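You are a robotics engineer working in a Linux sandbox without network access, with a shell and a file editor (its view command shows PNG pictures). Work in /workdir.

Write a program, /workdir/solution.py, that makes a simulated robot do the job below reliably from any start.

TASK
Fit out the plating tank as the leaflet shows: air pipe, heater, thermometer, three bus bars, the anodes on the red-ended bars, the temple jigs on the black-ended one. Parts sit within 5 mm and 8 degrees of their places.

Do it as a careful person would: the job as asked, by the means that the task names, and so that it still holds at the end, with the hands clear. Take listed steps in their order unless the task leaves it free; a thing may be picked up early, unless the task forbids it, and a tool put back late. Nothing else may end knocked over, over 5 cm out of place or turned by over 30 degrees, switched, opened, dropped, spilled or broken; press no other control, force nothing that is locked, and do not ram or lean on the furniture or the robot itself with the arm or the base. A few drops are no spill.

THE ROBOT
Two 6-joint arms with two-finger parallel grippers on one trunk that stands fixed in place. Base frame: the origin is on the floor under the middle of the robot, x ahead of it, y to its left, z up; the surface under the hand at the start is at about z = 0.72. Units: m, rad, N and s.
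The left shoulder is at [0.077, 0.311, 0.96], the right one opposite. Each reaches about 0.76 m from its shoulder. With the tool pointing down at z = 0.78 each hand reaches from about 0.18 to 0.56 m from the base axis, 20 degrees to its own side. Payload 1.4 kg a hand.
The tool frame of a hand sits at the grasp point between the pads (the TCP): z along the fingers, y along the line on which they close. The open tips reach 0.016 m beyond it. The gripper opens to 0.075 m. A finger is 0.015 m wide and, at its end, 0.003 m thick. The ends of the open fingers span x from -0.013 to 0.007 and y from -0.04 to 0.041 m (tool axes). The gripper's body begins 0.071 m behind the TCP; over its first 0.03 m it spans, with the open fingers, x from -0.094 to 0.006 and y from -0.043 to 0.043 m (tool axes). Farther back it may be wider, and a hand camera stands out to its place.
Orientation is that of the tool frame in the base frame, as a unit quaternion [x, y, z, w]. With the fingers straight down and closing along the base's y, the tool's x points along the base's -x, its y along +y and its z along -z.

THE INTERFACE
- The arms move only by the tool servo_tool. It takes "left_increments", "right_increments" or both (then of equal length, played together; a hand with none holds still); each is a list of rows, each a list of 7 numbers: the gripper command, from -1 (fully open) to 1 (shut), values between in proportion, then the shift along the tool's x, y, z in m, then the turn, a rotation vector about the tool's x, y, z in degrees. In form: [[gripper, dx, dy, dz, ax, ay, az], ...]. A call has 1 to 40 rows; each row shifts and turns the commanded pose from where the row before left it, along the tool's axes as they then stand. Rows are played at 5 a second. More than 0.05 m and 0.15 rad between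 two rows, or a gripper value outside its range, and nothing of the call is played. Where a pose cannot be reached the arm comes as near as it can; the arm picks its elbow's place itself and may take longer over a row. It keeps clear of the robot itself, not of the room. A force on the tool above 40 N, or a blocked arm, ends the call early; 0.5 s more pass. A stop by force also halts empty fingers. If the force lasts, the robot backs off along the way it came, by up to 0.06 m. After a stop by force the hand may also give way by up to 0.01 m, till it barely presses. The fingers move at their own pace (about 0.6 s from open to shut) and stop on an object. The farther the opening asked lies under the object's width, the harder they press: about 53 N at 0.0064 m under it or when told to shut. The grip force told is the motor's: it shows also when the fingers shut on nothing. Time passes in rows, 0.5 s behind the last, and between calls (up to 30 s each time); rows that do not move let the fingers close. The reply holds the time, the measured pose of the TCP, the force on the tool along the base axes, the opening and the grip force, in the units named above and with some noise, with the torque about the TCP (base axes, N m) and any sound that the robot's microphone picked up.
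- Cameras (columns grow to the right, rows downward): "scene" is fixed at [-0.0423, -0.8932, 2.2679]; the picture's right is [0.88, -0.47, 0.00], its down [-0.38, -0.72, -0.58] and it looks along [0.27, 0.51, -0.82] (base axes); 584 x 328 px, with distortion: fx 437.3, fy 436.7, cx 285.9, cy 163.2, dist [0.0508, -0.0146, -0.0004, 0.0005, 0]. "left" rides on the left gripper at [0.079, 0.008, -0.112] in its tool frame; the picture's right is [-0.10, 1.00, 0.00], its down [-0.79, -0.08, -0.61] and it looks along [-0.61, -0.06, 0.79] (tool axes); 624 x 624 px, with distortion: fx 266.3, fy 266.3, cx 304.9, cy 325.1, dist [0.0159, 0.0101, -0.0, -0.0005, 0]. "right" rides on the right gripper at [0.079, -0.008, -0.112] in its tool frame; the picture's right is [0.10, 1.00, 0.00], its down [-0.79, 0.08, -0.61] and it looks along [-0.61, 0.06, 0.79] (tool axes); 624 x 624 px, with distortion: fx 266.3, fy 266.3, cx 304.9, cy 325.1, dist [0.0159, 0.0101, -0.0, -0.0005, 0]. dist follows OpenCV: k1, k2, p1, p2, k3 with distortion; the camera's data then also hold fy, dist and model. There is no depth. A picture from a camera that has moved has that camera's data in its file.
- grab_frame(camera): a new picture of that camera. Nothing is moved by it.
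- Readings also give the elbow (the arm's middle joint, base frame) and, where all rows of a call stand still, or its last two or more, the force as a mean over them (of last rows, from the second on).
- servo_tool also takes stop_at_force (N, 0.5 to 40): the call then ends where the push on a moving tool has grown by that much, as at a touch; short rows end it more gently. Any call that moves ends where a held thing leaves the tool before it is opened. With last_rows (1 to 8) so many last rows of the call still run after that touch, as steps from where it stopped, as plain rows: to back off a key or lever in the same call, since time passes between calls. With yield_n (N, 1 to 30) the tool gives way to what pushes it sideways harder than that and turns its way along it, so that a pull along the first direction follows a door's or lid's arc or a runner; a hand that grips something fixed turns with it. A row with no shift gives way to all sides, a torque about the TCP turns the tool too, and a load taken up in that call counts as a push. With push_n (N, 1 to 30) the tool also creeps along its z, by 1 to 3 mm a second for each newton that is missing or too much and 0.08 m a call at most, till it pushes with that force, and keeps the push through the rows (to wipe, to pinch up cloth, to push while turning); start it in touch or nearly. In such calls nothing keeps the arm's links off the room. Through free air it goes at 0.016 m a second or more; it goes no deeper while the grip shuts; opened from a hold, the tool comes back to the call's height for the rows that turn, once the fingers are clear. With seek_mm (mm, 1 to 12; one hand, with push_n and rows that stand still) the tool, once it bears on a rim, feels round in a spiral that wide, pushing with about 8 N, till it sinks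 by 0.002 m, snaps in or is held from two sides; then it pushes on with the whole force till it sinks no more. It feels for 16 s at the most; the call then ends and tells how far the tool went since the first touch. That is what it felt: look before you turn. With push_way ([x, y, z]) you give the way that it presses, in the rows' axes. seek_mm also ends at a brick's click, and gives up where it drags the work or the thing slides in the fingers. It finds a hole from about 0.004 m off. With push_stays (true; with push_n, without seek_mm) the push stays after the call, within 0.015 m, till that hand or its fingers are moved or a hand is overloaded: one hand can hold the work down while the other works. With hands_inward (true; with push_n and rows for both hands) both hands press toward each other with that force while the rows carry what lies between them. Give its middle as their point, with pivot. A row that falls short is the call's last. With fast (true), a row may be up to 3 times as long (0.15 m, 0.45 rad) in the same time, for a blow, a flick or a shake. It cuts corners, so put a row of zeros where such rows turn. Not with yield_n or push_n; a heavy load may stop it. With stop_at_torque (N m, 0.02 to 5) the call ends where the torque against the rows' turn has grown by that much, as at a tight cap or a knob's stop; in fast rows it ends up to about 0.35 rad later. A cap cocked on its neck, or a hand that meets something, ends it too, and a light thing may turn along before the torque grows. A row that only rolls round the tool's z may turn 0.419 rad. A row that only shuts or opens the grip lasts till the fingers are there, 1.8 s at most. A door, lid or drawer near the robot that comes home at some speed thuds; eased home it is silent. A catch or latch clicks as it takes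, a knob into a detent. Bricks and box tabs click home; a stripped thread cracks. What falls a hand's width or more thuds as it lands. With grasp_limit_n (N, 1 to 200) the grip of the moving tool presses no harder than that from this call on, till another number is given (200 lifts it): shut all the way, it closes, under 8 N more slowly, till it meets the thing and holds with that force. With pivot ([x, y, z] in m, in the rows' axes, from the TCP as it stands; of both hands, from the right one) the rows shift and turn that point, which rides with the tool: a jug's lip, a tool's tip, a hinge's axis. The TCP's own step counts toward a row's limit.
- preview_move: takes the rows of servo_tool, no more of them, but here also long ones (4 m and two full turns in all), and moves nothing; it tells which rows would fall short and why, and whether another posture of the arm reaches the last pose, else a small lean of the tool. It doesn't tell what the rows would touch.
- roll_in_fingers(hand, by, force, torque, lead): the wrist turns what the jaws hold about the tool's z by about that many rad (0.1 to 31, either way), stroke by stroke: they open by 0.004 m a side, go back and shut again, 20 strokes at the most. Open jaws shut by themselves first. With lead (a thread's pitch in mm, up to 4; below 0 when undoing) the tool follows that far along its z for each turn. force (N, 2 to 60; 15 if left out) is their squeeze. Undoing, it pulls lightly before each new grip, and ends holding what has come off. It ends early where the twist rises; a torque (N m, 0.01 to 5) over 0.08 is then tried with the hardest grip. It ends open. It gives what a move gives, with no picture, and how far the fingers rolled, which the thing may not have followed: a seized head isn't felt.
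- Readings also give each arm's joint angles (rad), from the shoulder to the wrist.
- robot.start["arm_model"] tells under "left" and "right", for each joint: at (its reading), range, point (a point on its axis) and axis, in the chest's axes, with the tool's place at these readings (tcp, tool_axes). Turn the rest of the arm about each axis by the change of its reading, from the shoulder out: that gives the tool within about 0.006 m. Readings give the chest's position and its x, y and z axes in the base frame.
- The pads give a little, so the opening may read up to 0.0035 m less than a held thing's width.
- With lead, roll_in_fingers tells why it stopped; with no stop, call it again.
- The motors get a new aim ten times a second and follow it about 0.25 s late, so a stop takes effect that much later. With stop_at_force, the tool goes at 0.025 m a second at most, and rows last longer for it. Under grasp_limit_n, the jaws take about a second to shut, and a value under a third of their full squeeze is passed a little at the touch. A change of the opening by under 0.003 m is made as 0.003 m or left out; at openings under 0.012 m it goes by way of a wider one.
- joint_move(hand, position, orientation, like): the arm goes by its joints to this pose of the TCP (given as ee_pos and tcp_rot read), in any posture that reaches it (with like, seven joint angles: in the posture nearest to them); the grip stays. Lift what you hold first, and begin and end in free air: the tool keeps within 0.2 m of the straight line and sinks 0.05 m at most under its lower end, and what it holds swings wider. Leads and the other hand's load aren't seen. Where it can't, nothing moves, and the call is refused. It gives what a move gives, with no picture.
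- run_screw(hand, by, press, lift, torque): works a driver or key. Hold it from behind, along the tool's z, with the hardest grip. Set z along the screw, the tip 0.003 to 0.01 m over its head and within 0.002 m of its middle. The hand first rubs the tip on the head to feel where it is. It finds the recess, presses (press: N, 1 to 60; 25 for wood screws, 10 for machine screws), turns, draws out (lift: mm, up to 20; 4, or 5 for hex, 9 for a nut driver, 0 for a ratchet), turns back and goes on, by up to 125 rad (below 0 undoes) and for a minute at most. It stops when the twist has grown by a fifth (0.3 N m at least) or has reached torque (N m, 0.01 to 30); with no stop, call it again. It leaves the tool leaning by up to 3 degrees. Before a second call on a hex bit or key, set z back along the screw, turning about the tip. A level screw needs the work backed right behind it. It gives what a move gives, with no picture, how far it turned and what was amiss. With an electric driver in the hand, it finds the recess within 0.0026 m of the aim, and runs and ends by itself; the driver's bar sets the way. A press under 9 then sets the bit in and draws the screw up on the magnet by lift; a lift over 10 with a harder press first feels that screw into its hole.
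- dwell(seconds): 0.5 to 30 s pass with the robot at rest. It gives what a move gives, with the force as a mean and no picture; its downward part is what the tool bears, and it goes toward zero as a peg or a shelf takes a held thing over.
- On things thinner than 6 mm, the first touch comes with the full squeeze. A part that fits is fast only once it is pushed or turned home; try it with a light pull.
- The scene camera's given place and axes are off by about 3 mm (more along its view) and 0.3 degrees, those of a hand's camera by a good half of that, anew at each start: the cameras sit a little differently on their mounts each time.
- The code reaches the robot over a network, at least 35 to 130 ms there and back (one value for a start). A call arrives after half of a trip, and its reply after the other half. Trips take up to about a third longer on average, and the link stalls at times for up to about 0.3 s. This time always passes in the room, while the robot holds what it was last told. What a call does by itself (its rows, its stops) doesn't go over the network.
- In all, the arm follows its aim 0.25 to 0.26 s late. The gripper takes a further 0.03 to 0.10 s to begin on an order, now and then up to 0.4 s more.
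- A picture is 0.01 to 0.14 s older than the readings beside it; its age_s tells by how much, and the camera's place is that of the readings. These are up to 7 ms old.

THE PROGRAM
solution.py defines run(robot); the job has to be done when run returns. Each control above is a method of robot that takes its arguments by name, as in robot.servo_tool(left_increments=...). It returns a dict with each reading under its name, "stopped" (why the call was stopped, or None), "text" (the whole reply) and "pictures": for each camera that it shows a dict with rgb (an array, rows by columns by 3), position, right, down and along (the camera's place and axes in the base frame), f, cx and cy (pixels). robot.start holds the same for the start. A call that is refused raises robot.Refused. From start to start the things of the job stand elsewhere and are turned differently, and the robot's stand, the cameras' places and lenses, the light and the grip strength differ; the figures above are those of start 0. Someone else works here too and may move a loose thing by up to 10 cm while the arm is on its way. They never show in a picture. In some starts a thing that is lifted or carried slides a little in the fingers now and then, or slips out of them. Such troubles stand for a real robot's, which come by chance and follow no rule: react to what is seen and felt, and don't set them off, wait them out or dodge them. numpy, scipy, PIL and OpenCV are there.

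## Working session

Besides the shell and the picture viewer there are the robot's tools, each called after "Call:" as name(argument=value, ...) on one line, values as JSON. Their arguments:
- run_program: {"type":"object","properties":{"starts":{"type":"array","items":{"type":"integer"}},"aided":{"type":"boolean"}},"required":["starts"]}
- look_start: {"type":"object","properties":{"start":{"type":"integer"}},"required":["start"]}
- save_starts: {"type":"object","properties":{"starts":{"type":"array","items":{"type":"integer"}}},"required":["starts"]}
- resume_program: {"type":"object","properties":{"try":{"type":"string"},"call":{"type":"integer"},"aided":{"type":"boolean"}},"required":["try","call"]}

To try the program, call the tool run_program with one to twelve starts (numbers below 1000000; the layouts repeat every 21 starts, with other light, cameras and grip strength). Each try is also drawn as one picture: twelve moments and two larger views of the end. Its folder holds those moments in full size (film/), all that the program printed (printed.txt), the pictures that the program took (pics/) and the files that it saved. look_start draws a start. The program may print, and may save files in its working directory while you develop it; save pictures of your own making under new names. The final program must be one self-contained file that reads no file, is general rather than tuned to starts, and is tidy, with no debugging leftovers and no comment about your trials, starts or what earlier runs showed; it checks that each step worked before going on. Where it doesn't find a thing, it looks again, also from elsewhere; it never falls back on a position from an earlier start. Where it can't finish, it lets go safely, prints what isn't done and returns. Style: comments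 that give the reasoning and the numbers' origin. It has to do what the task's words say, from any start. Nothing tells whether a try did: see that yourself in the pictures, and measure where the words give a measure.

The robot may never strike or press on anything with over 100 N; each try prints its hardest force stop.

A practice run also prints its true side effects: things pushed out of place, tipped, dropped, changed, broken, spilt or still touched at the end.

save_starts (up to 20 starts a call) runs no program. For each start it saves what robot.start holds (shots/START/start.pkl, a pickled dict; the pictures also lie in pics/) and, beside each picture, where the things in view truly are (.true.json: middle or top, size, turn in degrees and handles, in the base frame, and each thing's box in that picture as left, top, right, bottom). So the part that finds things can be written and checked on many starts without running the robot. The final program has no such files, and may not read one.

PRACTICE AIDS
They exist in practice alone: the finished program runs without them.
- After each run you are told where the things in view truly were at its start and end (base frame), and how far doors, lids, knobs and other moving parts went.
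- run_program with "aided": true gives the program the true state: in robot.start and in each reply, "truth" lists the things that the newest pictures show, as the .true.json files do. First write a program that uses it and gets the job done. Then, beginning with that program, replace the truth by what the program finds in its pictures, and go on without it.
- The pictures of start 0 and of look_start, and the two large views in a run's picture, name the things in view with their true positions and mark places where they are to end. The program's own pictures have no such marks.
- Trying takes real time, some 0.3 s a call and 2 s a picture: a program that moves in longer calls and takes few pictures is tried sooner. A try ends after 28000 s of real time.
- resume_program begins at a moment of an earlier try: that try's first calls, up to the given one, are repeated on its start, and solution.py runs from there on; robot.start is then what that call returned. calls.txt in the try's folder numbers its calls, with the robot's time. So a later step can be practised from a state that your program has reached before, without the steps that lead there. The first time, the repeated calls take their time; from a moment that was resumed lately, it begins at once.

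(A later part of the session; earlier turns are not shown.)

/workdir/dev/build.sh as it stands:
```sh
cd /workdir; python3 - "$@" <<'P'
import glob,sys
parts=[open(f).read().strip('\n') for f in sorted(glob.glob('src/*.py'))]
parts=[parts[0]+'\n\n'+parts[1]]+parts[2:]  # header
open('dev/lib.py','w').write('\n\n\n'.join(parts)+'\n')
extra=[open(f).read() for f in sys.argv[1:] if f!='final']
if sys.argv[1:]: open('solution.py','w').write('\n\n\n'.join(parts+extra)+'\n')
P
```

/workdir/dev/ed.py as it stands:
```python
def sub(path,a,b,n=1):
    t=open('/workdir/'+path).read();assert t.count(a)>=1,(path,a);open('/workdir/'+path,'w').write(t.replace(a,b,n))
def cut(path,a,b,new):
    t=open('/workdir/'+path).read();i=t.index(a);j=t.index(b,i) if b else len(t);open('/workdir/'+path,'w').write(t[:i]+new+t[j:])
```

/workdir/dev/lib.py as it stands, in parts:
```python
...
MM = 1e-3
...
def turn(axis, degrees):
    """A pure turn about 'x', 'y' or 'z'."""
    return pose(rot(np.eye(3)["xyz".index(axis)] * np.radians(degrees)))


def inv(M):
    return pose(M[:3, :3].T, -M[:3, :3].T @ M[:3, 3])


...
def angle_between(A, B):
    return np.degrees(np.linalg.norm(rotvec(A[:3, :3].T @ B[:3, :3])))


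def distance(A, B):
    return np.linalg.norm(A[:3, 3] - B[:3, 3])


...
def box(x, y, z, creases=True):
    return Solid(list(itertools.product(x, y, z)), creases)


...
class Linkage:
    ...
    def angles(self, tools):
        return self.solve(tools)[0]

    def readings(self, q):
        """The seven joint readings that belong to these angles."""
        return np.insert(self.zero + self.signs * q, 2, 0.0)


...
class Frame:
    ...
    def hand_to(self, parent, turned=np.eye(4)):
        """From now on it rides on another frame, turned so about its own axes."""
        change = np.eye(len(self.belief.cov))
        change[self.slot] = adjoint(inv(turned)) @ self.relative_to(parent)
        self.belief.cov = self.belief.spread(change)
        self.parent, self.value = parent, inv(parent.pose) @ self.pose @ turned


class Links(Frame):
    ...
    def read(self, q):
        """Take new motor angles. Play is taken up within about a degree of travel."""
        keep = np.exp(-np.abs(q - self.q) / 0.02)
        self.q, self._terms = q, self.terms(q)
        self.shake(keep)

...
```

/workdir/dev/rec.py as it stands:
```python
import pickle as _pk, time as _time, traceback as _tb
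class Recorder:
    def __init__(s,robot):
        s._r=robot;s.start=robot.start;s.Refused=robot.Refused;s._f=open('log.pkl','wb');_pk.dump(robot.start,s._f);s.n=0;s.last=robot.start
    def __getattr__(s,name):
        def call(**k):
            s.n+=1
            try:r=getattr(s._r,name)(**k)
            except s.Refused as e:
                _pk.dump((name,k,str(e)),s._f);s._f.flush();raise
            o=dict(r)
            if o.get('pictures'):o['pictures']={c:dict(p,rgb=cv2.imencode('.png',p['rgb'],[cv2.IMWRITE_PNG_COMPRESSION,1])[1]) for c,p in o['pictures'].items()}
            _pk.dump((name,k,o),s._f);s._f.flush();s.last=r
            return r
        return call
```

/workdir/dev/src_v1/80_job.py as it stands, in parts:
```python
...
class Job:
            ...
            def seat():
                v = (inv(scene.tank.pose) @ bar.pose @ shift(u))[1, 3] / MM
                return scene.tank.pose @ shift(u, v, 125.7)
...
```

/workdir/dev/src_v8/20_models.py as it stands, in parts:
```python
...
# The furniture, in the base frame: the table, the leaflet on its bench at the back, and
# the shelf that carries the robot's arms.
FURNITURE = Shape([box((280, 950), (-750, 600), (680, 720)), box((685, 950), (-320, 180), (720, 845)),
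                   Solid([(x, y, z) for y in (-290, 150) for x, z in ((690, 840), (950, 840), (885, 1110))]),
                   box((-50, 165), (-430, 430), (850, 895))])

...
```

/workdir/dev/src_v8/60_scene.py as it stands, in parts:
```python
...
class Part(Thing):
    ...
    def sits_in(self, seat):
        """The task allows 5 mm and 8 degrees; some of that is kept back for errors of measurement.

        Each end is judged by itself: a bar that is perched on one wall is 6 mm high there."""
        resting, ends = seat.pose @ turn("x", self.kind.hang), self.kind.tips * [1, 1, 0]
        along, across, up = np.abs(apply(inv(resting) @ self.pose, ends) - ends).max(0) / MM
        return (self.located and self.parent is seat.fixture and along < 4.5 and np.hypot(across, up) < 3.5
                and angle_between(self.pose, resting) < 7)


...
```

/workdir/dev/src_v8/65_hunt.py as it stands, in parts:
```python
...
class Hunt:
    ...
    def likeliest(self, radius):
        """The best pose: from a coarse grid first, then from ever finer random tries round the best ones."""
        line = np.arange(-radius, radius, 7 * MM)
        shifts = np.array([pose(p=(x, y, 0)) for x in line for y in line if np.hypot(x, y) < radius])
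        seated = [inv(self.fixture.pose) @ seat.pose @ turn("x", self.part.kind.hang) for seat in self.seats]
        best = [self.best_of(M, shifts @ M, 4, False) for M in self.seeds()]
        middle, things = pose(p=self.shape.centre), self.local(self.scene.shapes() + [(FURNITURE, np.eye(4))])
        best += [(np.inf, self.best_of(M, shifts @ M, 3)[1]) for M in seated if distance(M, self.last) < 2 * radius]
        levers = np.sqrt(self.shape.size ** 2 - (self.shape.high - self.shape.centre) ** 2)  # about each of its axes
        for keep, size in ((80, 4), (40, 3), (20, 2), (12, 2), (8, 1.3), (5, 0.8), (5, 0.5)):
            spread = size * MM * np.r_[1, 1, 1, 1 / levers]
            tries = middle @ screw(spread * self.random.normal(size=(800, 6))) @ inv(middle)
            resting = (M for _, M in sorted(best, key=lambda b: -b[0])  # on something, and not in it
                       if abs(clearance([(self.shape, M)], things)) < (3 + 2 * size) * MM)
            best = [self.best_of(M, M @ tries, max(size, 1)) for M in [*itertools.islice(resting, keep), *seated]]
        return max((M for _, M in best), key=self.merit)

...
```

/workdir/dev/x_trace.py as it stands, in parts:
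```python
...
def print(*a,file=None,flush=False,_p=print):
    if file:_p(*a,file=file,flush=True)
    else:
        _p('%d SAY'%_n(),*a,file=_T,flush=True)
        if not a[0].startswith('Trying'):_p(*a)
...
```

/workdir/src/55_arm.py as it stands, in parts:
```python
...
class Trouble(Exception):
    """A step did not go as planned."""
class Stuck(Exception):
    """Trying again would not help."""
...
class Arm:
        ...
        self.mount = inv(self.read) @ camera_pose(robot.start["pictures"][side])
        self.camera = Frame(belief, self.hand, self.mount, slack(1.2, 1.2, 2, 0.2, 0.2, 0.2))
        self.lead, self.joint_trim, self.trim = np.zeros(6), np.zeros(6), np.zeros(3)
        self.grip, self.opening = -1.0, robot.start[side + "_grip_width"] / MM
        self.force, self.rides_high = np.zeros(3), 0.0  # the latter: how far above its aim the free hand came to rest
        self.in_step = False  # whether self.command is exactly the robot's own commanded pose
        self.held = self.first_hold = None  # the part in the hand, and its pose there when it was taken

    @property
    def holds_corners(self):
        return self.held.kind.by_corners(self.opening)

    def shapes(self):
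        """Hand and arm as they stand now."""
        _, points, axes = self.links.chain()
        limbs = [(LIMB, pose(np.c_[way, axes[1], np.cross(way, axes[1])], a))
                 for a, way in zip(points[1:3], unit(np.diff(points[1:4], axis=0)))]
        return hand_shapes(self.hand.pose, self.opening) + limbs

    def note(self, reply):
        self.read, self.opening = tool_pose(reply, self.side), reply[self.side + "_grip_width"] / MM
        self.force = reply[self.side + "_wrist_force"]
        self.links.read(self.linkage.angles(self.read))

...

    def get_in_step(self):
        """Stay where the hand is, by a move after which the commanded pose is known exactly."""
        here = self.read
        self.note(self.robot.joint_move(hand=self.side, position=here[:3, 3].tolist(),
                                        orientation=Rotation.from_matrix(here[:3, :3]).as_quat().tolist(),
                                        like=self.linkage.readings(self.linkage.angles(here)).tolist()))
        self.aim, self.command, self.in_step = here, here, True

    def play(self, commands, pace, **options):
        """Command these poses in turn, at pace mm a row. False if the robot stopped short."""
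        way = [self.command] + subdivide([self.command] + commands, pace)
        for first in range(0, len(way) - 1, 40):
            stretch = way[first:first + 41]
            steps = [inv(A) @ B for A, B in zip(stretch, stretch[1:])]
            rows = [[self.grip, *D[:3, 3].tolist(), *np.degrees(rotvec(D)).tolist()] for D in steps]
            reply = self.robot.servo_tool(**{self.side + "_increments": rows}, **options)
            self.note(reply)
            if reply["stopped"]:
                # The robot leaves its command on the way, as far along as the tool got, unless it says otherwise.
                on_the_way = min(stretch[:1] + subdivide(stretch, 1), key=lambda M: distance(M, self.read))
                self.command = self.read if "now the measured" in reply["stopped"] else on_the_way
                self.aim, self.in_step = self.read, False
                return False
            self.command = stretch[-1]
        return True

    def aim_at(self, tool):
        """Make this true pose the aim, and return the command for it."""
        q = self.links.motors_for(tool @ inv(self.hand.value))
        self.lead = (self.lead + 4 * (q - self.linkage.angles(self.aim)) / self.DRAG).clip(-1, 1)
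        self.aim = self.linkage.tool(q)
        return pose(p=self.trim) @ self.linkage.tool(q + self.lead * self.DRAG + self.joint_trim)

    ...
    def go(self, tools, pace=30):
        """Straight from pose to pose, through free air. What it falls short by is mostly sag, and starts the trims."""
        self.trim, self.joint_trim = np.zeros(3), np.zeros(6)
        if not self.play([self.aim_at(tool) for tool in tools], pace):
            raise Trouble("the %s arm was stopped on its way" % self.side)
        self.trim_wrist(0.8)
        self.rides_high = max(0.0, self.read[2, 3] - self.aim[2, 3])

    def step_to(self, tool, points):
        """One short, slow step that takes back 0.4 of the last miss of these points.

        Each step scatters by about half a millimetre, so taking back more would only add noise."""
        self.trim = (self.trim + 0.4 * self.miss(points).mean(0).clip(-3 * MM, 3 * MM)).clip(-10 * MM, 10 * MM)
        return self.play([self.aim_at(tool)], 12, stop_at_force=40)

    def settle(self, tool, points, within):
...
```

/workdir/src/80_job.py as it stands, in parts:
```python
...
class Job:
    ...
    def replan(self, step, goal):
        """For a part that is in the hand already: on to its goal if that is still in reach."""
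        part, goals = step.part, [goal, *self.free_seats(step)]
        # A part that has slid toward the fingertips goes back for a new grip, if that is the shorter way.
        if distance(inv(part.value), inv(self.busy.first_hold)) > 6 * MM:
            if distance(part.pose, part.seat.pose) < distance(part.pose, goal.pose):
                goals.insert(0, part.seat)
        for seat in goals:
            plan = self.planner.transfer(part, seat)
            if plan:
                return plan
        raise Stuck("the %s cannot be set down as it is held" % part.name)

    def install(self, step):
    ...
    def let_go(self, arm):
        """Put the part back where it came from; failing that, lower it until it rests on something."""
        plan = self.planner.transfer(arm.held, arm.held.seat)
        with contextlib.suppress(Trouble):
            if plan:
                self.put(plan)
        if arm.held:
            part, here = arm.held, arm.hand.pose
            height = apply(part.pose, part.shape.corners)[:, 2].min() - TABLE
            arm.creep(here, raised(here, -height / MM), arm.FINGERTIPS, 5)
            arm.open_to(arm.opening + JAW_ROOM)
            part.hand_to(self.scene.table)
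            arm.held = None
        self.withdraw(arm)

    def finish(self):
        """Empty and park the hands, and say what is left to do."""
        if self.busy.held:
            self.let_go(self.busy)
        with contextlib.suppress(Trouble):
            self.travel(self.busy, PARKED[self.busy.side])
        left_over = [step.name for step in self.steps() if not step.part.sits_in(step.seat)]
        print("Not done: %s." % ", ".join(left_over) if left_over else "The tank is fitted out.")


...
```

```bash
cd /workdir && python3 - <<'E'
import sys;sys.path.insert(0,'dev')
from ed import *
cut('src/55_arm.py','    def get_in_step(self):','    def play(','''    def get_in_step(self):
        """Stay where the hand is, by a move after which the commanded pose is known exactly."""
        here = self.read
        with contextlib.suppress(self.robot.Refused):  # then the measured pose is the best guess at it
            self.note(self.robot.joint_move(hand=self.side, position=here[:3, 3].tolist(),
                                            orientation=Rotation.from_matrix(here[:3, :3]).as_quat().tolist(),
                                            like=self.linkage.readings(self.linkage.angles(here)).tolist()))
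        self.aim, self.command, self.in_step = here, here, True

''')
sub('src/55_arm.py','''            raise Trouble("the %s arm was stopped on its way" % self.side)
''','''            raise Trouble("the %s arm was stopped on its way" % self.side)
        # Sag and friction come to 18 mm and 4 degrees at the most. More means that the
        # robot has cut its commanded pose short, to keep clear of itself.
        if distance(self.read, self.aim) > 22 * MM or angle_between(self.read, self.aim) > 5:
            self.get_in_step()
''')
sub('src/55_arm.py','''        return self.play([self.aim_at(tool)], 12, stop_at_force=40)
''','''        if np.abs(self.trim).max() > 9.5 * MM:  # it may be making up for a commanded pose that was cut short
            self.in_step = False
        return self.play([self.aim_at(tool)], 12, stop_at_force=40)
''')
sub('src/60_scene.py','''    @property
    def astray(self):
        """Whether it lies anyhow, rather than more or less in the seat where it last rested."""
        return distance(self.pose, self.seat.pose) > 8 * MM or angle_between(self.pose, self.seat.pose) > 15
''','''    def resting_in(self, seat):
        return seat.pose @ turn("x", self.kind.hang)

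    @property
    def astray(self):
        """Whether it lies anyhow, rather than more or less in the seat where it last rested."""
        resting = self.resting_in(self.seat)
        return distance(self.pose, resting) > 8 * MM or angle_between(self.pose, resting) > 10.5
''')
sub('src/60_scene.py','resting, ends = seat.pose @ turn("x", self.kind.hang), self.kind.tips','resting, ends = self.resting_in(seat), self.kind.tips')
sub('src/65_hunt.py','inv(self.fixture.pose) @ seat.pose @ turn("x", self.part.kind.hang) for','inv(self.fixture.pose) @ self.part.resting_in(seat) for')
sub('src/80_job.py','''        raise Stuck("the %s cannot be set down as it is held" % part.name)
''','''        self.let_go(self.busy)
        raise Trouble("the %s could not be put in as it was held" % part.name)
''')
sub('src/80_job.py','''            part.hand_to(self.scene.table)
            arm.held = None
''','''            part.hand_to(self.scene.table)
            part.lost, arm.held = True, None
''')
sub('src/20_models.py','''# the shelf that carries the robot's arms.''','''# the shelf that carries the robot's arms, with the berth that the robot gives it.''')
sub('src/20_models.py','box((-50, 165), (-430, 430), (850, 895))','box((-50, 178), (-430, 430), (850, 895))')
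E
bash dev/build.sh; awk 'length>120' src/*.py; cat dev/t22.py; grep -h "PICK" runs/031_*/trace.txt | awk '{print $3,$4}' | sort | uniq -c | head -20; grep -h "trim \[.*10\.0.*\] F" runs/031_*/trace.txt | wc -l
```

```text
# plans on all layouts, ideal world
import sys,time;sys.path.insert(0,'dev')
from lib import *;from layouts import *
class R:pass
def desc(p,part):
    z=p.grip[:3,2];k=part.kind
    m=p.arm.links.margin(np.array(poses_in(p.seat,k,p.lean)+J_.planner.way_out(part,part,p.skew)[0])@p.grip)
    return '%s%d/%d%s m%d c%.1f'%(p.arm.side[0],np.degrees(np.arctan2(z[1],z[0]))%360+.5,np.degrees(np.arccos(-z[2]))+.5,'/L%d/S%d'%(p.lean,angle_between(p.skew,np.eye(4))+.5) if p.lean or p.skew[1,1]<1 else '',1e3*m.min(),p.cost)
def world(i):
    r=R();r.start=start(i);J=Job(r);S=J.scene;W=layout(i)
    for t,k in {S.tank:'tank',S.rest:'rest',S.anode_stand:'astand',S.jig_stand:'jstand',S.holder:'holder',S.pipe:'pipe'}.items():
        if k in W:t.value=W[k];t.lost=False
    S.pipe.seat=S.pipe.home=Seat(S.table,0,0,0,S.pipe.value)
    for b,s in zip(S.bars,(RED_BAR,RED_BAR,BLACK_BAR)):b.shape=s
    return J
def dry(J,which=None):
    global J_;J_=J
    out=[]
    for n,st in enumerate(J.steps()):
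        o=[]
        if not st.part.located:o.append('?');st.part.rest_in(st.seat)
        if which and n not in which:st.part.rest_in(st.seat);continue
        while not st.part.sits_in(st.seat) and len(o)<4:
            try:p=J.plan(st)
            except Trouble:o.append('NONE');st.part.rest_in(st.seat);break
            o.append(desc(p,st.part))
            if p.seat is not st.seat:
                d=J.planner.transfer(st.part,st.seat,st.part)
                if d:o[-1]='(direct %s) '%desc(d,st.part)+o[-1]
            st.part.rest_in(p.seat)
        out.append(' + '.join(o))
    return ' | '.join(out)
if __name__=='__main__':
  which=eval(sys.argv[1])
  for i in map(int,sys.argv[2:]):
    t0=time.time();print(i,dry(world(i),which),'%.1fs'%(time.time()-t0),flush=True)
     12 air pipe
     47 anode left
     32 anode right
     37 bus bar
     10 heater left
      2 heater right
     24 jig right
      1 jig stand
     12 thermometer right
0
```

```bash
cd /workdir && export OMP_NUM_THREADS=1; mkdir -p /tmp/v7/dev && cat dev/src_v7/*.py > /tmp/v7/dev/lib.py && sed "s#sys.path.insert(0,'dev')#sys.path.insert(0,'dev');sys.path.insert(0,'/tmp/v7/dev')#" dev/t22.py > /tmp/v7/t22.py && (timeout 560 python3 /tmp/v7/t22.py None $(seq 0 20) > /tmp/old.txt 2>&1 & timeout 560 python3 dev/t22.py None $(seq 0 20) > /tmp/new.txt 2>&1; wait); python3 - <<'E'
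a=open('/tmp/old.txt').read().splitlines();b=open('/tmp/new.txt').read().splitlines();print(len(a),len(b),a[-1][-10:],b[-1][-10:])
for x,y in zip(a,b):
    X,Y=x.rsplit(' ',1)[0].split('|'),y.rsplit(' ',1)[0].split('|')
    d=[(i,p,q) for i,(p,q) in enumerate(zip(X,Y)) if p!=q]
    if d:print(x.split()[0],d)
E
```

```text
21 21  c3.0 0.7s  c3.0 0.8s
3 [(0, '3 r110/46 m29 c2.9 ', '3 r120/43 m24 c3.4 ')]
8 [(1, ' l70/46 m32 c2.2 ', ' l70/49 m44 c2.4 ')]
13 [(1, ' l70/40 m28 c1.9 ', ' l60/43 m41 c2.5 ')]
16 [(0, '16 r120/43 m58 c2.8 ', '16 r130/40 m44 c3.1 ')]
```

```bash
cd /workdir && cp -r src dev/src_v9 && bash dev/build.sh dev/rec.py dev/x_trace.py dev/x_run.py
```

```text
(no output)
```

Call:
run_program(starts=[112,113,114,115,116,117,118,119,120,121,122,129], aided=true)

```text
start 112: the program ran to its end; ended at 1663 s after 1403 calls; force stops 0; side effects: none; picture: runs/035_start112/film.png
truly, at the start (base frame, m): plating tank middle [0.593, -0.086, 0.779], turned -90.0 degrees; air pipe middle [0.43, -0.398, 0.797], turned -91.0 degrees; rod heater middle [0.394, 0.23, 0.799], turned -104.0 degrees; stem thermometer middle [0.382, 0.181, 0.795], turned -104.0 degrees; red-ended bus bar middle [0.383, -0.06, 0.74], turned -101.0 degrees; black-ended bus bar middle [0.354, -0.054, 0.74], turned -101.0 degrees; red-ended bus bar middle [0.412, -0.066, 0.74], turned -101.0 degrees; nickel anode middle [0.503, 0.203, 0.805], turned -93.0 degrees; nickel anode middle [0.499, 0.129, 0.805], turned -93.0 degrees; nickel anode middle [0.573, 0.2, 0.805], turned -93.0 degrees; nickel anode middle [0.569, 0.126, 0.805], turned -93.0 degrees; temple jig middle [0.511, -0.319, 0.805], turned -89.0 degrees; temple jig middle [0.581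, -0.317, 0.805], turned -89.0 degrees; bar rest middle [0.383, -0.06, 0.729], turned -101.0 degrees; heater holder middle [0.388, 0.206, 0.772], turned -104.0 degrees; jig stand middle [0.546, -0.318, 0.78], turned -89.0 degrees
truly, at the end (base frame, m): plating tank middle [0.593, -0.086, 0.779], turned -90.0 degrees; air pipe middle [0.591, -0.07, 0.805], turned -90.0 degrees; rod heater middle [0.618, 0.024, 0.813], turned -89.0 degrees; stem thermometer middle [0.619, -0.197, 0.809], turned -89.0 degrees; red-ended bus bar middle [0.545, -0.087, 0.838], turned -89.0 degrees; black-ended bus bar middle [0.593, -0.086, 0.838], turned -90.0 degrees; red-ended bus bar middle [0.641, -0.086, 0.838], turned -90.0 degrees; nickel anode middle [0.641, -0.036, 0.813], turned -90.0 degrees; nickel anode middle [0.641, -0.136, 0.813], turned -90.0 degrees; nickel anode middle [0.544, -0.038, 0.813], turned -89.0 degrees; nickel anode middle [0.545, -0.137, 0.813], turned -89.0 degrees; temple jig middle [0.593, -0.146, 0.813], turned -89.0 degrees; temple jig middle [0.593, -0.025, 0.813], turned -90.0 degrees; heater holder middle [0.388, 0.205, 0.772], turned -103.0 degrees; jig stand middle [0.542, -0.336, 0.78], turned -89.0 degrees; anode stand middle [0.535, 0.164, 0.78], turned -93.0 degrees
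The tank is fitted out.
worst 1.9 mm; moved plati 0/0, heate 1/1, jig s 18/0; calls 1403

start 113: the program ran to its end; ended at 1470 s after 1249 calls; force stops 0; side effects: none; picture: runs/035_start113/film.png
truly, at the start (base frame, m): plating tank middle [0.553, -0.085, 0.779], turned -97.0 degrees; air pipe middle [0.385, -0.349, 0.797], turned -83.0 degrees; rod heater middle [0.359, 0.238, 0.799], turned -82.0 degrees; stem thermometer middle [0.366, 0.189, 0.795], turned -82.0 degrees; red-ended bus bar middle [0.373, -0.056, 0.74], turned -82.0 degrees; black-ended bus bar middle [0.343, -0.06, 0.74], turned -82.0 degrees; red-ended bus bar middle [0.402, -0.052, 0.74], turned -82.0 degrees; nickel anode middle [0.495, 0.215, 0.805], turned -70.0 degrees; nickel anode middle [0.52, 0.145, 0.805], turned -70.0 degrees; nickel anode middle [0.561, 0.239, 0.805], turned -70.0 degrees; nickel anode middle [0.586, 0.169, 0.805], turned -70.0 degrees; temple jig middle [0.52, -0.336, 0.805], turned -112.0 degrees; temple jig middle [0.585, -0.363, 0.805], turned -112.0 degrees; bar rest middle [0.373, -0.056, 0.729], turned -82.0 degrees; heater holder middle [0.362, 0.214, 0.772], turned -82.0 degrees; jig stand middle [0.553, -0.349, 0.78], turned -112.0 degrees
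truly, at the end (base frame, m): plating tank middle [0.553, -0.085, 0.779], turned -97.0 degrees; air pipe middle [0.554, -0.068, 0.805], turned -96.0 degrees; rod heater middle [0.592, 0.022, 0.813], turned -96.0 degrees; stem thermometer middle [0.567, -0.198, 0.809], turned -97.0 degrees; red-ended bus bar middle [0.505, -0.078, 0.838], turned -96.0 degrees; black-ended bus bar middle [0.553, -0.083, 0.838], turned -97.0 degrees; red-ended bus bar middle [0.601, -0.089, 0.838], turned -97.0 degrees; nickel anode middle [0.607, -0.04, 0.813], turned -97.0 degrees; nickel anode middle [0.595, -0.139, 0.813], turned -97.0 degrees; nickel anode middle [0.51, -0.03, 0.813], turned -96.0 degrees; nickel anode middle [0.499, -0.127, 0.813], turned -96.0 degrees; temple jig middle [0.545, -0.142, 0.813], turned -96.0 degrees; temple jig middle [0.559, -0.023, 0.813], turned -97.0 degrees; heater holder middle [0.362, 0.213, 0.772], turned -82.0 degrees; jig stand middle [0.553, -0.349, 0.78], turned -112.0 degrees; anode stand middle [0.54, 0.192, 0.78], turned -70.0 degrees
The tank is fitted out.
worst 2.7 mm; moved plati 0/0, heate 1/0, jig s 0/0; calls 1249

start 114: the program ran to its end; ended at 1648 s after 1328 calls; force stops 0; side effects: none; picture: runs/035_start114/film.png
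truly, at the start (base frame, m): plating tank middle [0.569, -0.057, 0.779], turned -79.0 degrees; air pipe middle [0.456, -0.43, 0.797], turned -76.0 degrees; rod heater middle [0.364, 0.26, 0.799], turned -69.0 degrees; stem thermometer middle [0.381, 0.213, 0.795], turned -69.0 degrees; red-ended bus bar middle [0.374, -0.038, 0.74], turned -87.0 degrees; black-ended bus bar middle [0.344, -0.04, 0.74], turned -87.0 degrees; red-ended bus bar middle [0.404, -0.037, 0.74], turned -87.0 degrees; nickel anode middle [0.499, 0.264, 0.805], turned -74.0 degrees; nickel anode middle [0.519, 0.192, 0.805], turned -74.0 degrees; nickel anode middle [0.566, 0.283, 0.805], turned -74.0 degrees; nickel anode middle [0.586, 0.212, 0.805], turned -74.0 degrees; temple jig middle [0.574, -0.317, 0.805], turned -88.0 degrees; temple jig middle [0.644, -0.314, 0.805], turned -88.0 degrees; bar rest middle [0.374, -0.038, 0.729], turned -87.0 degrees; heater holder middle [0.372, 0.237, 0.772], turned -69.0 degrees; jig stand middle [0.609, -0.316, 0.78], turned -88.0 degrees
truly, at the end (base frame, m): plating tank middle [0.569, -0.057, 0.779], turned -79.0 degrees; air pipe middle [0.565, -0.042, 0.805], turned -79.0 degrees; rod heater middle [0.573, 0.056, 0.813], turned -82.0 degrees; stem thermometer middle [0.616, -0.161, 0.809], turned -79.0 degrees; red-ended bus bar middle [0.522, -0.066, 0.838], turned -79.0 degrees; black-ended bus bar middle [0.569, -0.057, 0.838], turned -79.0 degrees; red-ended bus bar middle [0.616, -0.047, 0.838], turned -79.0 degrees; nickel anode middle [0.606, 0.0, 0.813], turned -79.0 degrees; nickel anode middle [0.626, -0.097, 0.813], turned -79.0 degrees; nickel anode middle [0.513, -0.019, 0.813], turned -79.0 degrees; nickel anode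 middle [0.532, -0.116, 0.813], turned -79.0 degrees; temple jig middle [0.581, -0.116, 0.813], turned -78.0 degrees; temple jig middle [0.557, 0.002, 0.813], turned -79.0 degrees; heater holder middle [0.372, 0.237, 0.772], turned -69.0 degrees; anode stand middle [0.542, 0.238, 0.78], turned -74.0 degrees; jig stand middle [0.609, -0.316, 0.78], turned -88.0 degrees
The tank is fitted out.
worst 2.0 mm; moved plati 0/0, heate 0/0, jig s 0/0; calls 1328

start 115: the program ran to its end; ended at 1508 s after 1327 calls; force stops 0; side effects: none; picture: runs/035_start115/film.png
truly, at the start (base frame, m): plating tank middle [0.567, -0.101, 0.779], turned -95.0 degrees; air pipe middle [0.387, -0.423, 0.797], turned -92.0 degrees; rod heater middle [0.407, 0.191, 0.799], turned -86.0 degrees; stem thermometer middle [0.41, 0.142, 0.795], turned -86.0 degrees; red-ended bus bar middle [0.363, -0.074, 0.74], turned -92.0 degrees; black-ended bus bar middle [0.333, -0.073, 0.74], turned -92.0 degrees; red-ended bus bar middle [0.393, -0.075, 0.74], turned -92.0 degrees; nickel anode middle [0.494, 0.223, 0.805], turned -88.0 degrees; nickel anode middle [0.497, 0.149, 0.805], turned -88.0 degrees; nickel anode middle [0.564, 0.226, 0.805], turned -88.0 degrees; nickel anode middle [0.567, 0.152, 0.805], turned -88.0 degrees; temple jig middle [0.532, -0.386, 0.805], turned -72.0 degrees; temple jig middle [0.598, -0.365, 0.805], turned -72.0 degrees; bar rest middle [0.363, -0.074, 0.729], turned -92.0 degrees; heater holder middle [0.408, 0.166, 0.772], turned -86.0 degrees; jig stand middle [0.565, -0.376, 0.78], turned -72.0 degrees
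truly, at the end (base frame, m): plating tank middle [0.567, -0.101, 0.779], turned -95.0 degrees; air pipe middle [0.567, -0.085, 0.805], turned -95.0 degrees; rod heater middle [0.603, 0.006, 0.813], turned -95.0 degrees; stem thermometer middle [0.584, -0.213, 0.809], turned -95.0 degrees; red-ended bus bar middle [0.519, -0.095, 0.838], turned -95.0 degrees; black-ended bus bar middle [0.567, -0.099, 0.838], turned -95.0 degrees; red-ended bus bar middle [0.615, -0.103, 0.838], turned -95.0 degrees; nickel anode middle [0.619, -0.055, 0.813], turned -95.0 degrees; nickel anode middle [0.611, -0.154, 0.813], turned -95.0 degrees; nickel anode middle [0.523, -0.047, 0.813], turned -95.0 degrees; nickel anode middle [0.514, -0.145, 0.813], turned -95.0 degrees; temple jig middle [0.561, -0.159, 0.813], turned -95.0 degrees; temple jig middle [0.572, -0.039, 0.813], turned -95.0 degrees; jig stand middle [0.565, -0.376, 0.78], turned -72.0 degrees; heater holder middle [0.408, 0.166, 0.772], turned -86.0 degrees; anode stand middle [0.53, 0.187, 0.78], turned -88.0 degrees
The tank is fitted out.
worst 2.2 mm; moved plati 0/0, jig s 0/0, heate 0/0; calls 1327

start 116: the program ran to its end; ended at 1426 s after 1234 calls; force stops 0; side effects: none; picture: runs/035_start116/film.png
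truly, at the start (base frame, m): plating tank middle [0.566, -0.08, 0.779], turned -87.0 degrees; air pipe middle [0.405, -0.338, 0.797], turned -114.0 degrees; rod heater middle [0.359, 0.208, 0.799], turned -89.0 degrees; stem thermometer middle [0.36, 0.158, 0.795], turned -89.0 degrees; red-ended bus bar middle [0.397, -0.052, 0.74], turned -82.0 degrees; black-ended bus bar middle [0.367, -0.056, 0.74], turned -82.0 degrees; red-ended bus bar middle [0.427, -0.048, 0.74], turned -82.0 degrees; nickel anode middle [0.502, 0.277, 0.805], turned -101.0 degrees; nickel anode middle [0.489, 0.204, 0.805], turned -101.0 degrees; nickel anode middle [0.571, 0.264, 0.805], turned -101.0 degrees; nickel anode middle [0.558, 0.191, 0.805], turned -101.0 degrees; temple jig middle [0.561, -0.359, 0.805], turned -77.0 degrees; temple jig middle [0.629, -0.343, 0.805], turned -77.0 degrees; bar rest middle [0.397, -0.052, 0.729], turned -82.0 degrees; heater holder middle [0.36, 0.183, 0.772], turned -89.0 degrees; anode stand middle [0.53, 0.234, 0.78], turned -101.0 degrees
truly, at the end (base frame, m): plating tank middle [0.569, -0.018, 0.779], turned -87.0 degrees; air pipe middle [0.568, -0.003, 0.805], turned -88.0 degrees; rod heater middle [0.59, 0.094, 0.813], turned -87.0 degrees; stem thermometer middle [0.6, -0.128, 0.809], turned -87.0 degrees; red-ended bus bar middle [0.521, -0.02, 0.838], turned -87.0 degrees; black-ended bus bar middle [0.569, -0.017, 0.838], turned -87.0 degrees; red-ended bus bar middle [0.617, -0.014, 0.838], turned -88.0 degrees; nickel anode middle [0.615, 0.035, 0.813], turned -88.0 degrees; nickel anode middle [0.619, -0.065, 0.813], turned -88.0 degrees; nickel anode middle [0.519, 0.03, 0.813], turned -87.0 degrees; nickel anode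 middle [0.524, -0.069, 0.813], turned -87.0 degrees; temple jig middle [0.572, -0.077, 0.813], turned -87.0 degrees; temple jig middle [0.566, 0.043, 0.813], turned -87.0 degrees; heater holder middle [0.359, 0.183, 0.772], turned -89.0 degrees; anode stand middle [0.53, 0.234, 0.78], turned -101.0 degrees; jig stand middle [0.595, -0.351, 0.78], turned -77.0 degrees
The tank is fitted out.
worst 1.9 mm; moved plati 62/0, heate 1/0, anode 0/0; calls 1234

start 117: the program ran to its end; ended at 1439 s after 1239 calls; force stops 0; side effects: none; picture: runs/035_start117/film.png
truly, at the start (base frame, m): plating tank middle [0.553, -0.079, 0.779], turned -89.0 degrees; air pipe middle [0.4, -0.391, 0.797], turned -87.0 degrees; rod heater middle [0.413, 0.228, 0.799], turned -83.0 degrees; stem thermometer middle [0.42, 0.178, 0.795], turned -83.0 degrees; red-ended bus bar middle [0.392, -0.061, 0.74], turned -84.0 degrees; black-ended bus bar middle [0.362, -0.064, 0.74], turned -84.0 degrees; red-ended bus bar middle [0.421, -0.058, 0.74], turned -84.0 degrees; nickel anode middle [0.549, 0.24, 0.805], turned -110.0 degrees; nickel anode middle [0.524, 0.171, 0.805], turned -110.0 degrees; nickel anode middle [0.615, 0.216, 0.805], turned -110.0 degrees; nickel anode middle [0.589, 0.146, 0.805], turned -110.0 degrees; temple jig middle [0.496, -0.344, 0.805], turned -98.0 degrees; temple jig middle [0.565, -0.354, 0.805], turned -98.0 degrees; bar rest middle [0.392, -0.061, 0.729], turned -84.0 degrees; jig stand middle [0.531, -0.349, 0.78], turned -98.0 degrees; heater holder middle [0.416, 0.203, 0.772], turned -83.0 degrees
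truly, at the end (base frame, m): plating tank middle [0.553, -0.079, 0.779], turned -89.0 degrees; air pipe middle [0.551, -0.063, 0.805], turned -89.0 degrees; rod heater middle [0.578, 0.031, 0.813], turned -88.0 degrees; stem thermometer middle [0.58, -0.19, 0.809], turned -91.0 degrees; red-ended bus bar middle [0.505, -0.08, 0.838], turned -89.0 degrees; black-ended bus bar middle [0.553, -0.079, 0.838], turned -89.0 degrees; red-ended bus bar middle [0.601, -0.077, 0.838], turned -89.0 degrees; nickel anode middle [0.6, -0.028, 0.813], turned -89.0 degrees; nickel anode middle [0.602, -0.127, 0.813], turned -89.0 degrees; nickel anode middle [0.504, -0.031, 0.813], turned -89.0 degrees; nickel anode middle [0.506, -0.13, 0.813], turned -89.0 degrees; temple jig middle [0.553, -0.139, 0.813], turned -89.0 degrees; temple jig middle [0.551, -0.019, 0.813], turned -89.0 degrees; heater holder middle [0.416, 0.203, 0.772], turned -83.0 degrees; jig stand middle [0.531, -0.349, 0.78], turned -98.0 degrees; anode stand middle [0.569, 0.193, 0.78], turned -110.0 degrees
The tank is fitted out.
worst 1.9 mm; moved plati 0/0, heate 0/0, jig s 0/0; calls 1239

start 118: the program ran to its end; ended at 1522 s after 1283 calls; force stops 0; side effects: none; picture: runs/035_start118/film.png
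truly, at the start (base frame, m): plating tank middle [0.539, -0.075, 0.779], turned -93.0 degrees; air pipe middle [0.385, -0.382, 0.797], turned -82.0 degrees; rod heater middle [0.349, 0.229, 0.799], turned -87.0 degrees; stem thermometer middle [0.352, 0.179, 0.795], turned -87.0 degrees; red-ended bus bar middle [0.373, -0.037, 0.74], turned -95.0 degrees; black-ended bus bar middle [0.343, -0.034, 0.74], turned -95.0 degrees; red-ended bus bar middle [0.403, -0.039, 0.74], turned -95.0 degrees; nickel anode middle [0.502, 0.25, 0.805], turned -69.0 degrees; nickel anode middle [0.529, 0.181, 0.805], turned -69.0 degrees; nickel anode middle [0.567, 0.276, 0.805], turned -69.0 degrees; nickel anode middle [0.594, 0.207, 0.805], turned -69.0 degrees; temple jig middle [0.504, -0.309, 0.805], turned -88.0 degrees; temple jig middle [0.574, -0.308, 0.805], turned -88.0 degrees; bar rest middle [0.373, -0.037, 0.729], turned -95.0 degrees; heater holder middle [0.351, 0.204, 0.772], turned -87.0 degrees; jig stand middle [0.539, -0.309, 0.78], turned -88.0 degrees
truly, at the end (base frame, m): plating tank middle [0.539, -0.075, 0.779], turned -93.0 degrees; air pipe middle [0.539, -0.06, 0.805], turned -93.0 degrees; rod heater middle [0.571, 0.033, 0.813], turned -94.0 degrees; stem thermometer middle [0.561, -0.188, 0.809], turned -93.0 degrees; red-ended bus bar middle [0.491, -0.073, 0.838], turned -93.0 degrees; black-ended bus bar middle [0.539, -0.076, 0.838], turned -93.0 degrees; red-ended bus bar middle [0.588, -0.077, 0.838], turned -93.0 degrees; nickel anode middle [0.59, -0.028, 0.813], turned -93.0 degrees; nickel anode middle [0.585, -0.126, 0.813], turned -93.0 degrees; nickel anode middle [0.493, -0.024, 0.813], turned -93.0 degrees; nickel anode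 middle [0.488, -0.122, 0.813], turned -93.0 degrees; temple jig middle [0.536, -0.136, 0.813], turned -92.0 degrees; temple jig middle [0.541, -0.014, 0.813], turned -93.0 degrees; heater holder middle [0.351, 0.204, 0.772], turned -87.0 degrees; jig stand middle [0.529, -0.327, 0.78], turned -88.0 degrees; anode stand middle [0.548, 0.228, 0.78], turned -69.0 degrees
The tank is fitted out.
worst 2.3 mm; moved plati 0/0, heate 0/0, jig s 21/0; calls 1283

start 119: the program ran to its end; ended at 1494 s after 1318 calls; force stops 0; side effects: none; picture: runs/035_start119/film.png
truly, at the start (base frame, m): plating tank middle [0.544, -0.105, 0.779], turned -90.0 degrees; air pipe middle [0.419, -0.367, 0.797], turned -87.0 degrees; rod heater middle [0.401, 0.24, 0.799], turned -66.0 degrees; stem thermometer middle [0.421, 0.194, 0.795], turned -66.0 degrees; red-ended bus bar middle [0.377, -0.082, 0.74], turned -88.0 degrees; black-ended bus bar middle [0.347, -0.083, 0.74], turned -88.0 degrees; red-ended bus bar middle [0.407, -0.081, 0.74], turned -88.0 degrees; nickel anode middle [0.525, 0.214, 0.805], turned -100.0 degrees; nickel anode middle [0.513, 0.141, 0.805], turned -100.0 degrees; nickel anode middle [0.594, 0.202, 0.805], turned -100.0 degrees; nickel anode middle [0.582, 0.129, 0.805], turned -100.0 degrees; temple jig middle [0.506, -0.376, 0.805], turned -86.0 degrees; temple jig middle [0.575, -0.37, 0.805], turned -86.0 degrees; bar rest middle [0.377, -0.082, 0.729], turned -88.0 degrees; heater holder middle [0.411, 0.217, 0.772], turned -66.0 degrees; jig stand middle [0.541, -0.373, 0.78], turned -86.0 degrees
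truly, at the end (base frame, m): plating tank middle [0.544, -0.105, 0.779], turned -90.0 degrees; air pipe middle [0.543, -0.089, 0.805], turned -90.0 degrees; rod heater middle [0.57, 0.005, 0.813], turned -89.0 degrees; stem thermometer middle [0.571, -0.216, 0.809], turned -90.0 degrees; red-ended bus bar middle [0.496, -0.106, 0.838], turned -90.0 degrees; black-ended bus bar middle [0.544, -0.105, 0.838], turned -90.0 degrees; red-ended bus bar middle [0.592, -0.105, 0.838], turned -90.0 degrees; nickel anode middle [0.592, -0.054, 0.813], turned -90.0 degrees; nickel anode middle [0.592, -0.154, 0.813], turned -90.0 degrees; nickel anode middle [0.495, -0.057, 0.813], turned -90.0 degrees; nickel anode middle [0.496, -0.155, 0.813], turned -90.0 degrees; temple jig middle [0.544, -0.165, 0.813], turned -90.0 degrees; temple jig middle [0.543, -0.044, 0.813], turned -90.0 degrees; heater holder middle [0.411, 0.217, 0.772], turned -66.0 degrees; jig stand middle [0.541, -0.373, 0.78], turned -86.0 degrees; anode stand middle [0.553, 0.172, 0.78], turned -100.0 degrees
The tank is fitted out.
worst 1.8 mm; moved plati 0/0, heate 0/0, jig s 0/0; calls 1318

start 120: the program ran to its end; ended at 1367 s after 1156 calls; force stops 0; side effects: none; picture: runs/035_start120/film.png
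truly, at the start (base frame, m): plating tank middle [0.551, -0.09, 0.779], turned -99.0 degrees; air pipe middle [0.382, -0.385, 0.797], turned -82.0 degrees; rod heater middle [0.429, 0.209, 0.799], turned -93.0 degrees; stem thermometer middle [0.426, 0.159, 0.795], turned -93.0 degrees; red-ended bus bar middle [0.378, -0.064, 0.74], turned -93.0 degrees; black-ended bus bar middle [0.348, -0.062, 0.74], turned -93.0 degrees; red-ended bus bar middle [0.408, -0.066, 0.74], turned -93.0 degrees; nickel anode middle [0.529, 0.211, 0.805], turned -69.0 degrees; nickel anode middle [0.555, 0.141, 0.805], turned -69.0 degrees; nickel anode middle [0.595, 0.235, 0.805], turned -69.0 degrees; nickel anode middle [0.621, 0.166, 0.805], turned -69.0 degrees; temple jig middle [0.491, -0.346, 0.805], turned -82.0 degrees; temple jig middle [0.561, -0.337, 0.805], turned -82.0 degrees; bar rest middle [0.378, -0.064, 0.729], turned -93.0 degrees; jig stand middle [0.526, -0.341, 0.78], turned -82.0 degrees; heater holder middle [0.427, 0.184, 0.772], turned -93.0 degrees
truly, at the end (base frame, m): plating tank middle [0.551, -0.09, 0.779], turned -99.0 degrees; air pipe middle [0.553, -0.074, 0.805], turned -99.0 degrees; rod heater middle [0.596, 0.014, 0.813], turned -99.0 degrees; stem thermometer middle [0.559, -0.204, 0.809], turned -101.0 degrees; red-ended bus bar middle [0.505, -0.08, 0.838], turned -99.0 degrees; black-ended bus bar middle [0.551, -0.089, 0.838], turned -99.0 degrees; red-ended bus bar middle [0.599, -0.099, 0.838], turned -99.0 degrees; nickel anode middle [0.607, -0.048, 0.813], turned -99.0 degrees; nickel anode middle [0.591, -0.147, 0.813], turned -99.0 degrees; nickel anode middle [0.513, -0.032, 0.813], turned -99.0 degrees; nickel anode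 middle [0.496, -0.13, 0.813], turned -99.0 degrees; temple jig middle [0.541, -0.148, 0.813], turned -99.0 degrees; temple jig middle [0.561, -0.029, 0.813], turned -99.0 degrees; jig stand middle [0.526, -0.341, 0.78], turned -82.0 degrees; heater holder middle [0.429, 0.182, 0.772], turned -95.0 degrees; anode stand middle [0.575, 0.188, 0.78], turned -69.0 degrees
The tank is fitted out.
worst 2.6 mm; moved plati 0/0, jig s 0/0, heate 3/-2; calls 1156

start 121: the program ran to its end; ended at 1577 s after 1323 calls; force stops 0; side effects: none; picture: runs/035_start121/film.png
truly, at the start (base frame, m): plating tank middle [0.541, -0.099, 0.779], turned -88.0 degrees; air pipe middle [0.354, -0.392, 0.797], turned -86.0 degrees; rod heater middle [0.373, 0.219, 0.799], turned -68.0 degrees; stem thermometer middle [0.391, 0.172, 0.795], turned -68.0 degrees; red-ended bus bar middle [0.362, -0.09, 0.74], turned -88.0 degrees; black-ended bus bar middle [0.332, -0.091, 0.74], turned -88.0 degrees; red-ended bus bar middle [0.392, -0.089, 0.74], turned -88.0 degrees; nickel anode middle [0.496, 0.24, 0.805], turned -98.0 degrees; nickel anode middle [0.486, 0.167, 0.805], turned -98.0 degrees; nickel anode middle [0.566, 0.231, 0.805], turned -98.0 degrees; nickel anode middle [0.555, 0.157, 0.805], turned -98.0 degrees; temple jig middle [0.473, -0.376, 0.805], turned -92.0 degrees; temple jig middle [0.543, -0.378, 0.805], turned -92.0 degrees; bar rest middle [0.362, -0.09, 0.729], turned -88.0 degrees; heater holder middle [0.382, 0.196, 0.772], turned -68.0 degrees; jig stand middle [0.508, -0.377, 0.78], turned -92.0 degrees
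truly, at the end (base frame, m): plating tank middle [0.541, -0.1, 0.779], turned -88.0 degrees; air pipe middle [0.54, -0.084, 0.805], turned -88.0 degrees; rod heater middle [0.563, 0.012, 0.813], turned -87.0 degrees; stem thermometer middle [0.572, -0.209, 0.809], turned -89.0 degrees; red-ended bus bar middle [0.493, -0.101, 0.838], turned -88.0 degrees; black-ended bus bar middle [0.54, -0.099, 0.838], turned -87.0 degrees; red-ended bus bar middle [0.589, -0.097, 0.838], turned -88.0 degrees; nickel anode middle [0.587, -0.047, 0.813], turned -88.0 degrees; nickel anode middle [0.591, -0.148, 0.813], turned -88.0 degrees; nickel anode middle [0.491, -0.052, 0.813], turned -88.0 degrees; nickel anode middle [0.495, -0.151, 0.813], turned -88.0 degrees; temple jig middle [0.543, -0.159, 0.813], turned -87.0 degrees; temple jig middle [0.537, -0.039, 0.813], turned -87.0 degrees; jig stand middle [0.508, -0.377, 0.78], turned -92.0 degrees; heater holder middle [0.382, 0.196, 0.772], turned -68.0 degrees; anode stand middle [0.526, 0.199, 0.78], turned -98.0 degrees
The tank is fitted out.
worst 1.9 mm; moved plati 1/0, jig s 0/0, heate 0/0; calls 1323

start 122: the program ran to its end; ended at 1565 s after 1326 calls; force stops 0; side effects: none; picture: runs/035_start122/film.png
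truly, at the start (base frame, m): plating tank middle [0.559, -0.074, 0.779], turned -88.0 degrees; air pipe middle [0.405, -0.389, 0.797], turned -81.0 degrees; rod heater middle [0.383, 0.244, 0.799], turned -83.0 degrees; stem thermometer middle [0.389, 0.194, 0.795], turned -83.0 degrees; red-ended bus bar middle [0.38, -0.09, 0.74], turned -84.0 degrees; black-ended bus bar middle [0.35, -0.093, 0.74], turned -84.0 degrees; red-ended bus bar middle [0.41, -0.087, 0.74], turned -84.0 degrees; nickel anode middle [0.52, 0.232, 0.805], turned -104.0 degrees; nickel anode middle [0.502, 0.161, 0.805], turned -104.0 degrees; nickel anode middle [0.588, 0.216, 0.805], turned -104.0 degrees; nickel anode middle [0.57, 0.144, 0.805], turned -104.0 degrees; temple jig middle [0.514, -0.365, 0.805], turned -73.0 degrees; temple jig middle [0.581, -0.344, 0.805], turned -73.0 degrees; bar rest middle [0.38, -0.09, 0.729], turned -84.0 degrees; heater holder middle [0.386, 0.219, 0.772], turned -83.0 degrees; jig stand middle [0.548, -0.354, 0.78], turned -73.0 degrees
truly, at the end (base frame, m): plating tank middle [0.56, -0.074, 0.779], turned -88.0 degrees; air pipe middle [0.558, -0.059, 0.805], turned -88.0 degrees; rod heater middle [0.581, 0.037, 0.813], turned -88.0 degrees; stem thermometer middle [0.589, -0.184, 0.809], turned -89.0 degrees; red-ended bus bar middle [0.511, -0.074, 0.838], turned -88.0 degrees; black-ended bus bar middle [0.56, -0.073, 0.838], turned -88.0 degrees; red-ended bus bar middle [0.608, -0.073, 0.838], turned -88.0 degrees; nickel anode middle [0.606, -0.022, 0.813], turned -88.0 degrees; nickel anode middle [0.61, -0.122, 0.813], turned -88.0 degrees; nickel anode middle [0.509, -0.027, 0.813], turned -88.0 degrees; nickel anode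 middle [0.513, -0.124, 0.813], turned -88.0 degrees; temple jig middle [0.562, -0.133, 0.813], turned -88.0 degrees; temple jig middle [0.557, -0.013, 0.813], turned -88.0 degrees; heater holder middle [0.386, 0.219, 0.772], turned -83.0 degrees; jig stand middle [0.548, -0.354, 0.78], turned -73.0 degrees; anode stand middle [0.544, 0.188, 0.78], turned -104.0 degrees
The tank is fitted out.
worst 2.5 mm; moved plati 1/0, heate 0/0, jig s 0/0; calls 1326

start 129: the program ran to its end; ended at 1570 s after 1265 calls; force stops 0; side effects: none; picture: runs/035_start129/film.png
truly, at the start (base frame, m): plating tank middle [0.543, -0.065, 0.779], turned -96.0 degrees; air pipe middle [0.363, -0.406, 0.797], turned -94.0 degrees; rod heater middle [0.397, 0.26, 0.799], turned -78.0 degrees; stem thermometer middle [0.408, 0.211, 0.795], turned -78.0 degrees; red-ended bus bar middle [0.383, -0.074, 0.74], turned -90.0 degrees; black-ended bus bar middle [0.353, -0.074, 0.74], turned -90.0 degrees; red-ended bus bar middle [0.413, -0.074, 0.74], turned -90.0 degrees; nickel anode middle [0.553, 0.256, 0.805], turned -126.0 degrees; nickel anode middle [0.509, 0.196, 0.805], turned -126.0 degrees; nickel anode middle [0.61, 0.215, 0.805], turned -126.0 degrees; nickel anode middle [0.566, 0.155, 0.805], turned -126.0 degrees; temple jig middle [0.485, -0.297, 0.805], turned -94.0 degrees; temple jig middle [0.555, -0.302, 0.805], turned -94.0 degrees; bar rest middle [0.383, -0.074, 0.729], turned -90.0 degrees; heater holder middle [0.402, 0.235, 0.772], turned -78.0 degrees; jig stand middle [0.521, -0.3, 0.78], turned -94.0 degrees
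truly, at the end (base frame, m): plating tank middle [0.543, -0.065, 0.779], turned -96.0 degrees; air pipe middle [0.544, -0.05, 0.805], turned -96.0 degrees; rod heater middle [0.581, 0.043, 0.813], turned -96.0 degrees; stem thermometer middle [0.556, -0.178, 0.809], turned -97.0 degrees; red-ended bus bar middle [0.496, -0.059, 0.838], turned -96.0 degrees; black-ended bus bar middle [0.543, -0.064, 0.838], turned -96.0 degrees; red-ended bus bar middle [0.591, -0.069, 0.838], turned -96.0 degrees; nickel anode middle [0.596, -0.019, 0.813], turned -96.0 degrees; nickel anode middle [0.586, -0.118, 0.813], turned -96.0 degrees; nickel anode middle [0.5, -0.01, 0.813], turned -96.0 degrees; nickel anode middle [0.49, -0.109, 0.813], turned -96.0 degrees; temple jig middle [0.536, -0.123, 0.813], turned -95.0 degrees; temple jig middle [0.549, -0.003, 0.813], turned -96.0 degrees; heater holder middle [0.402, 0.235, 0.772], turned -78.0 degrees; jig stand middle [0.512, -0.317, 0.78], turned -95.0 degrees; anode stand middle [0.559, 0.206, 0.78], turned -126.0 degrees
The tank is fitted out.
worst 2.4 mm; moved plati 0/0, heate 0/0, jig s 19/-1; calls 1265
```

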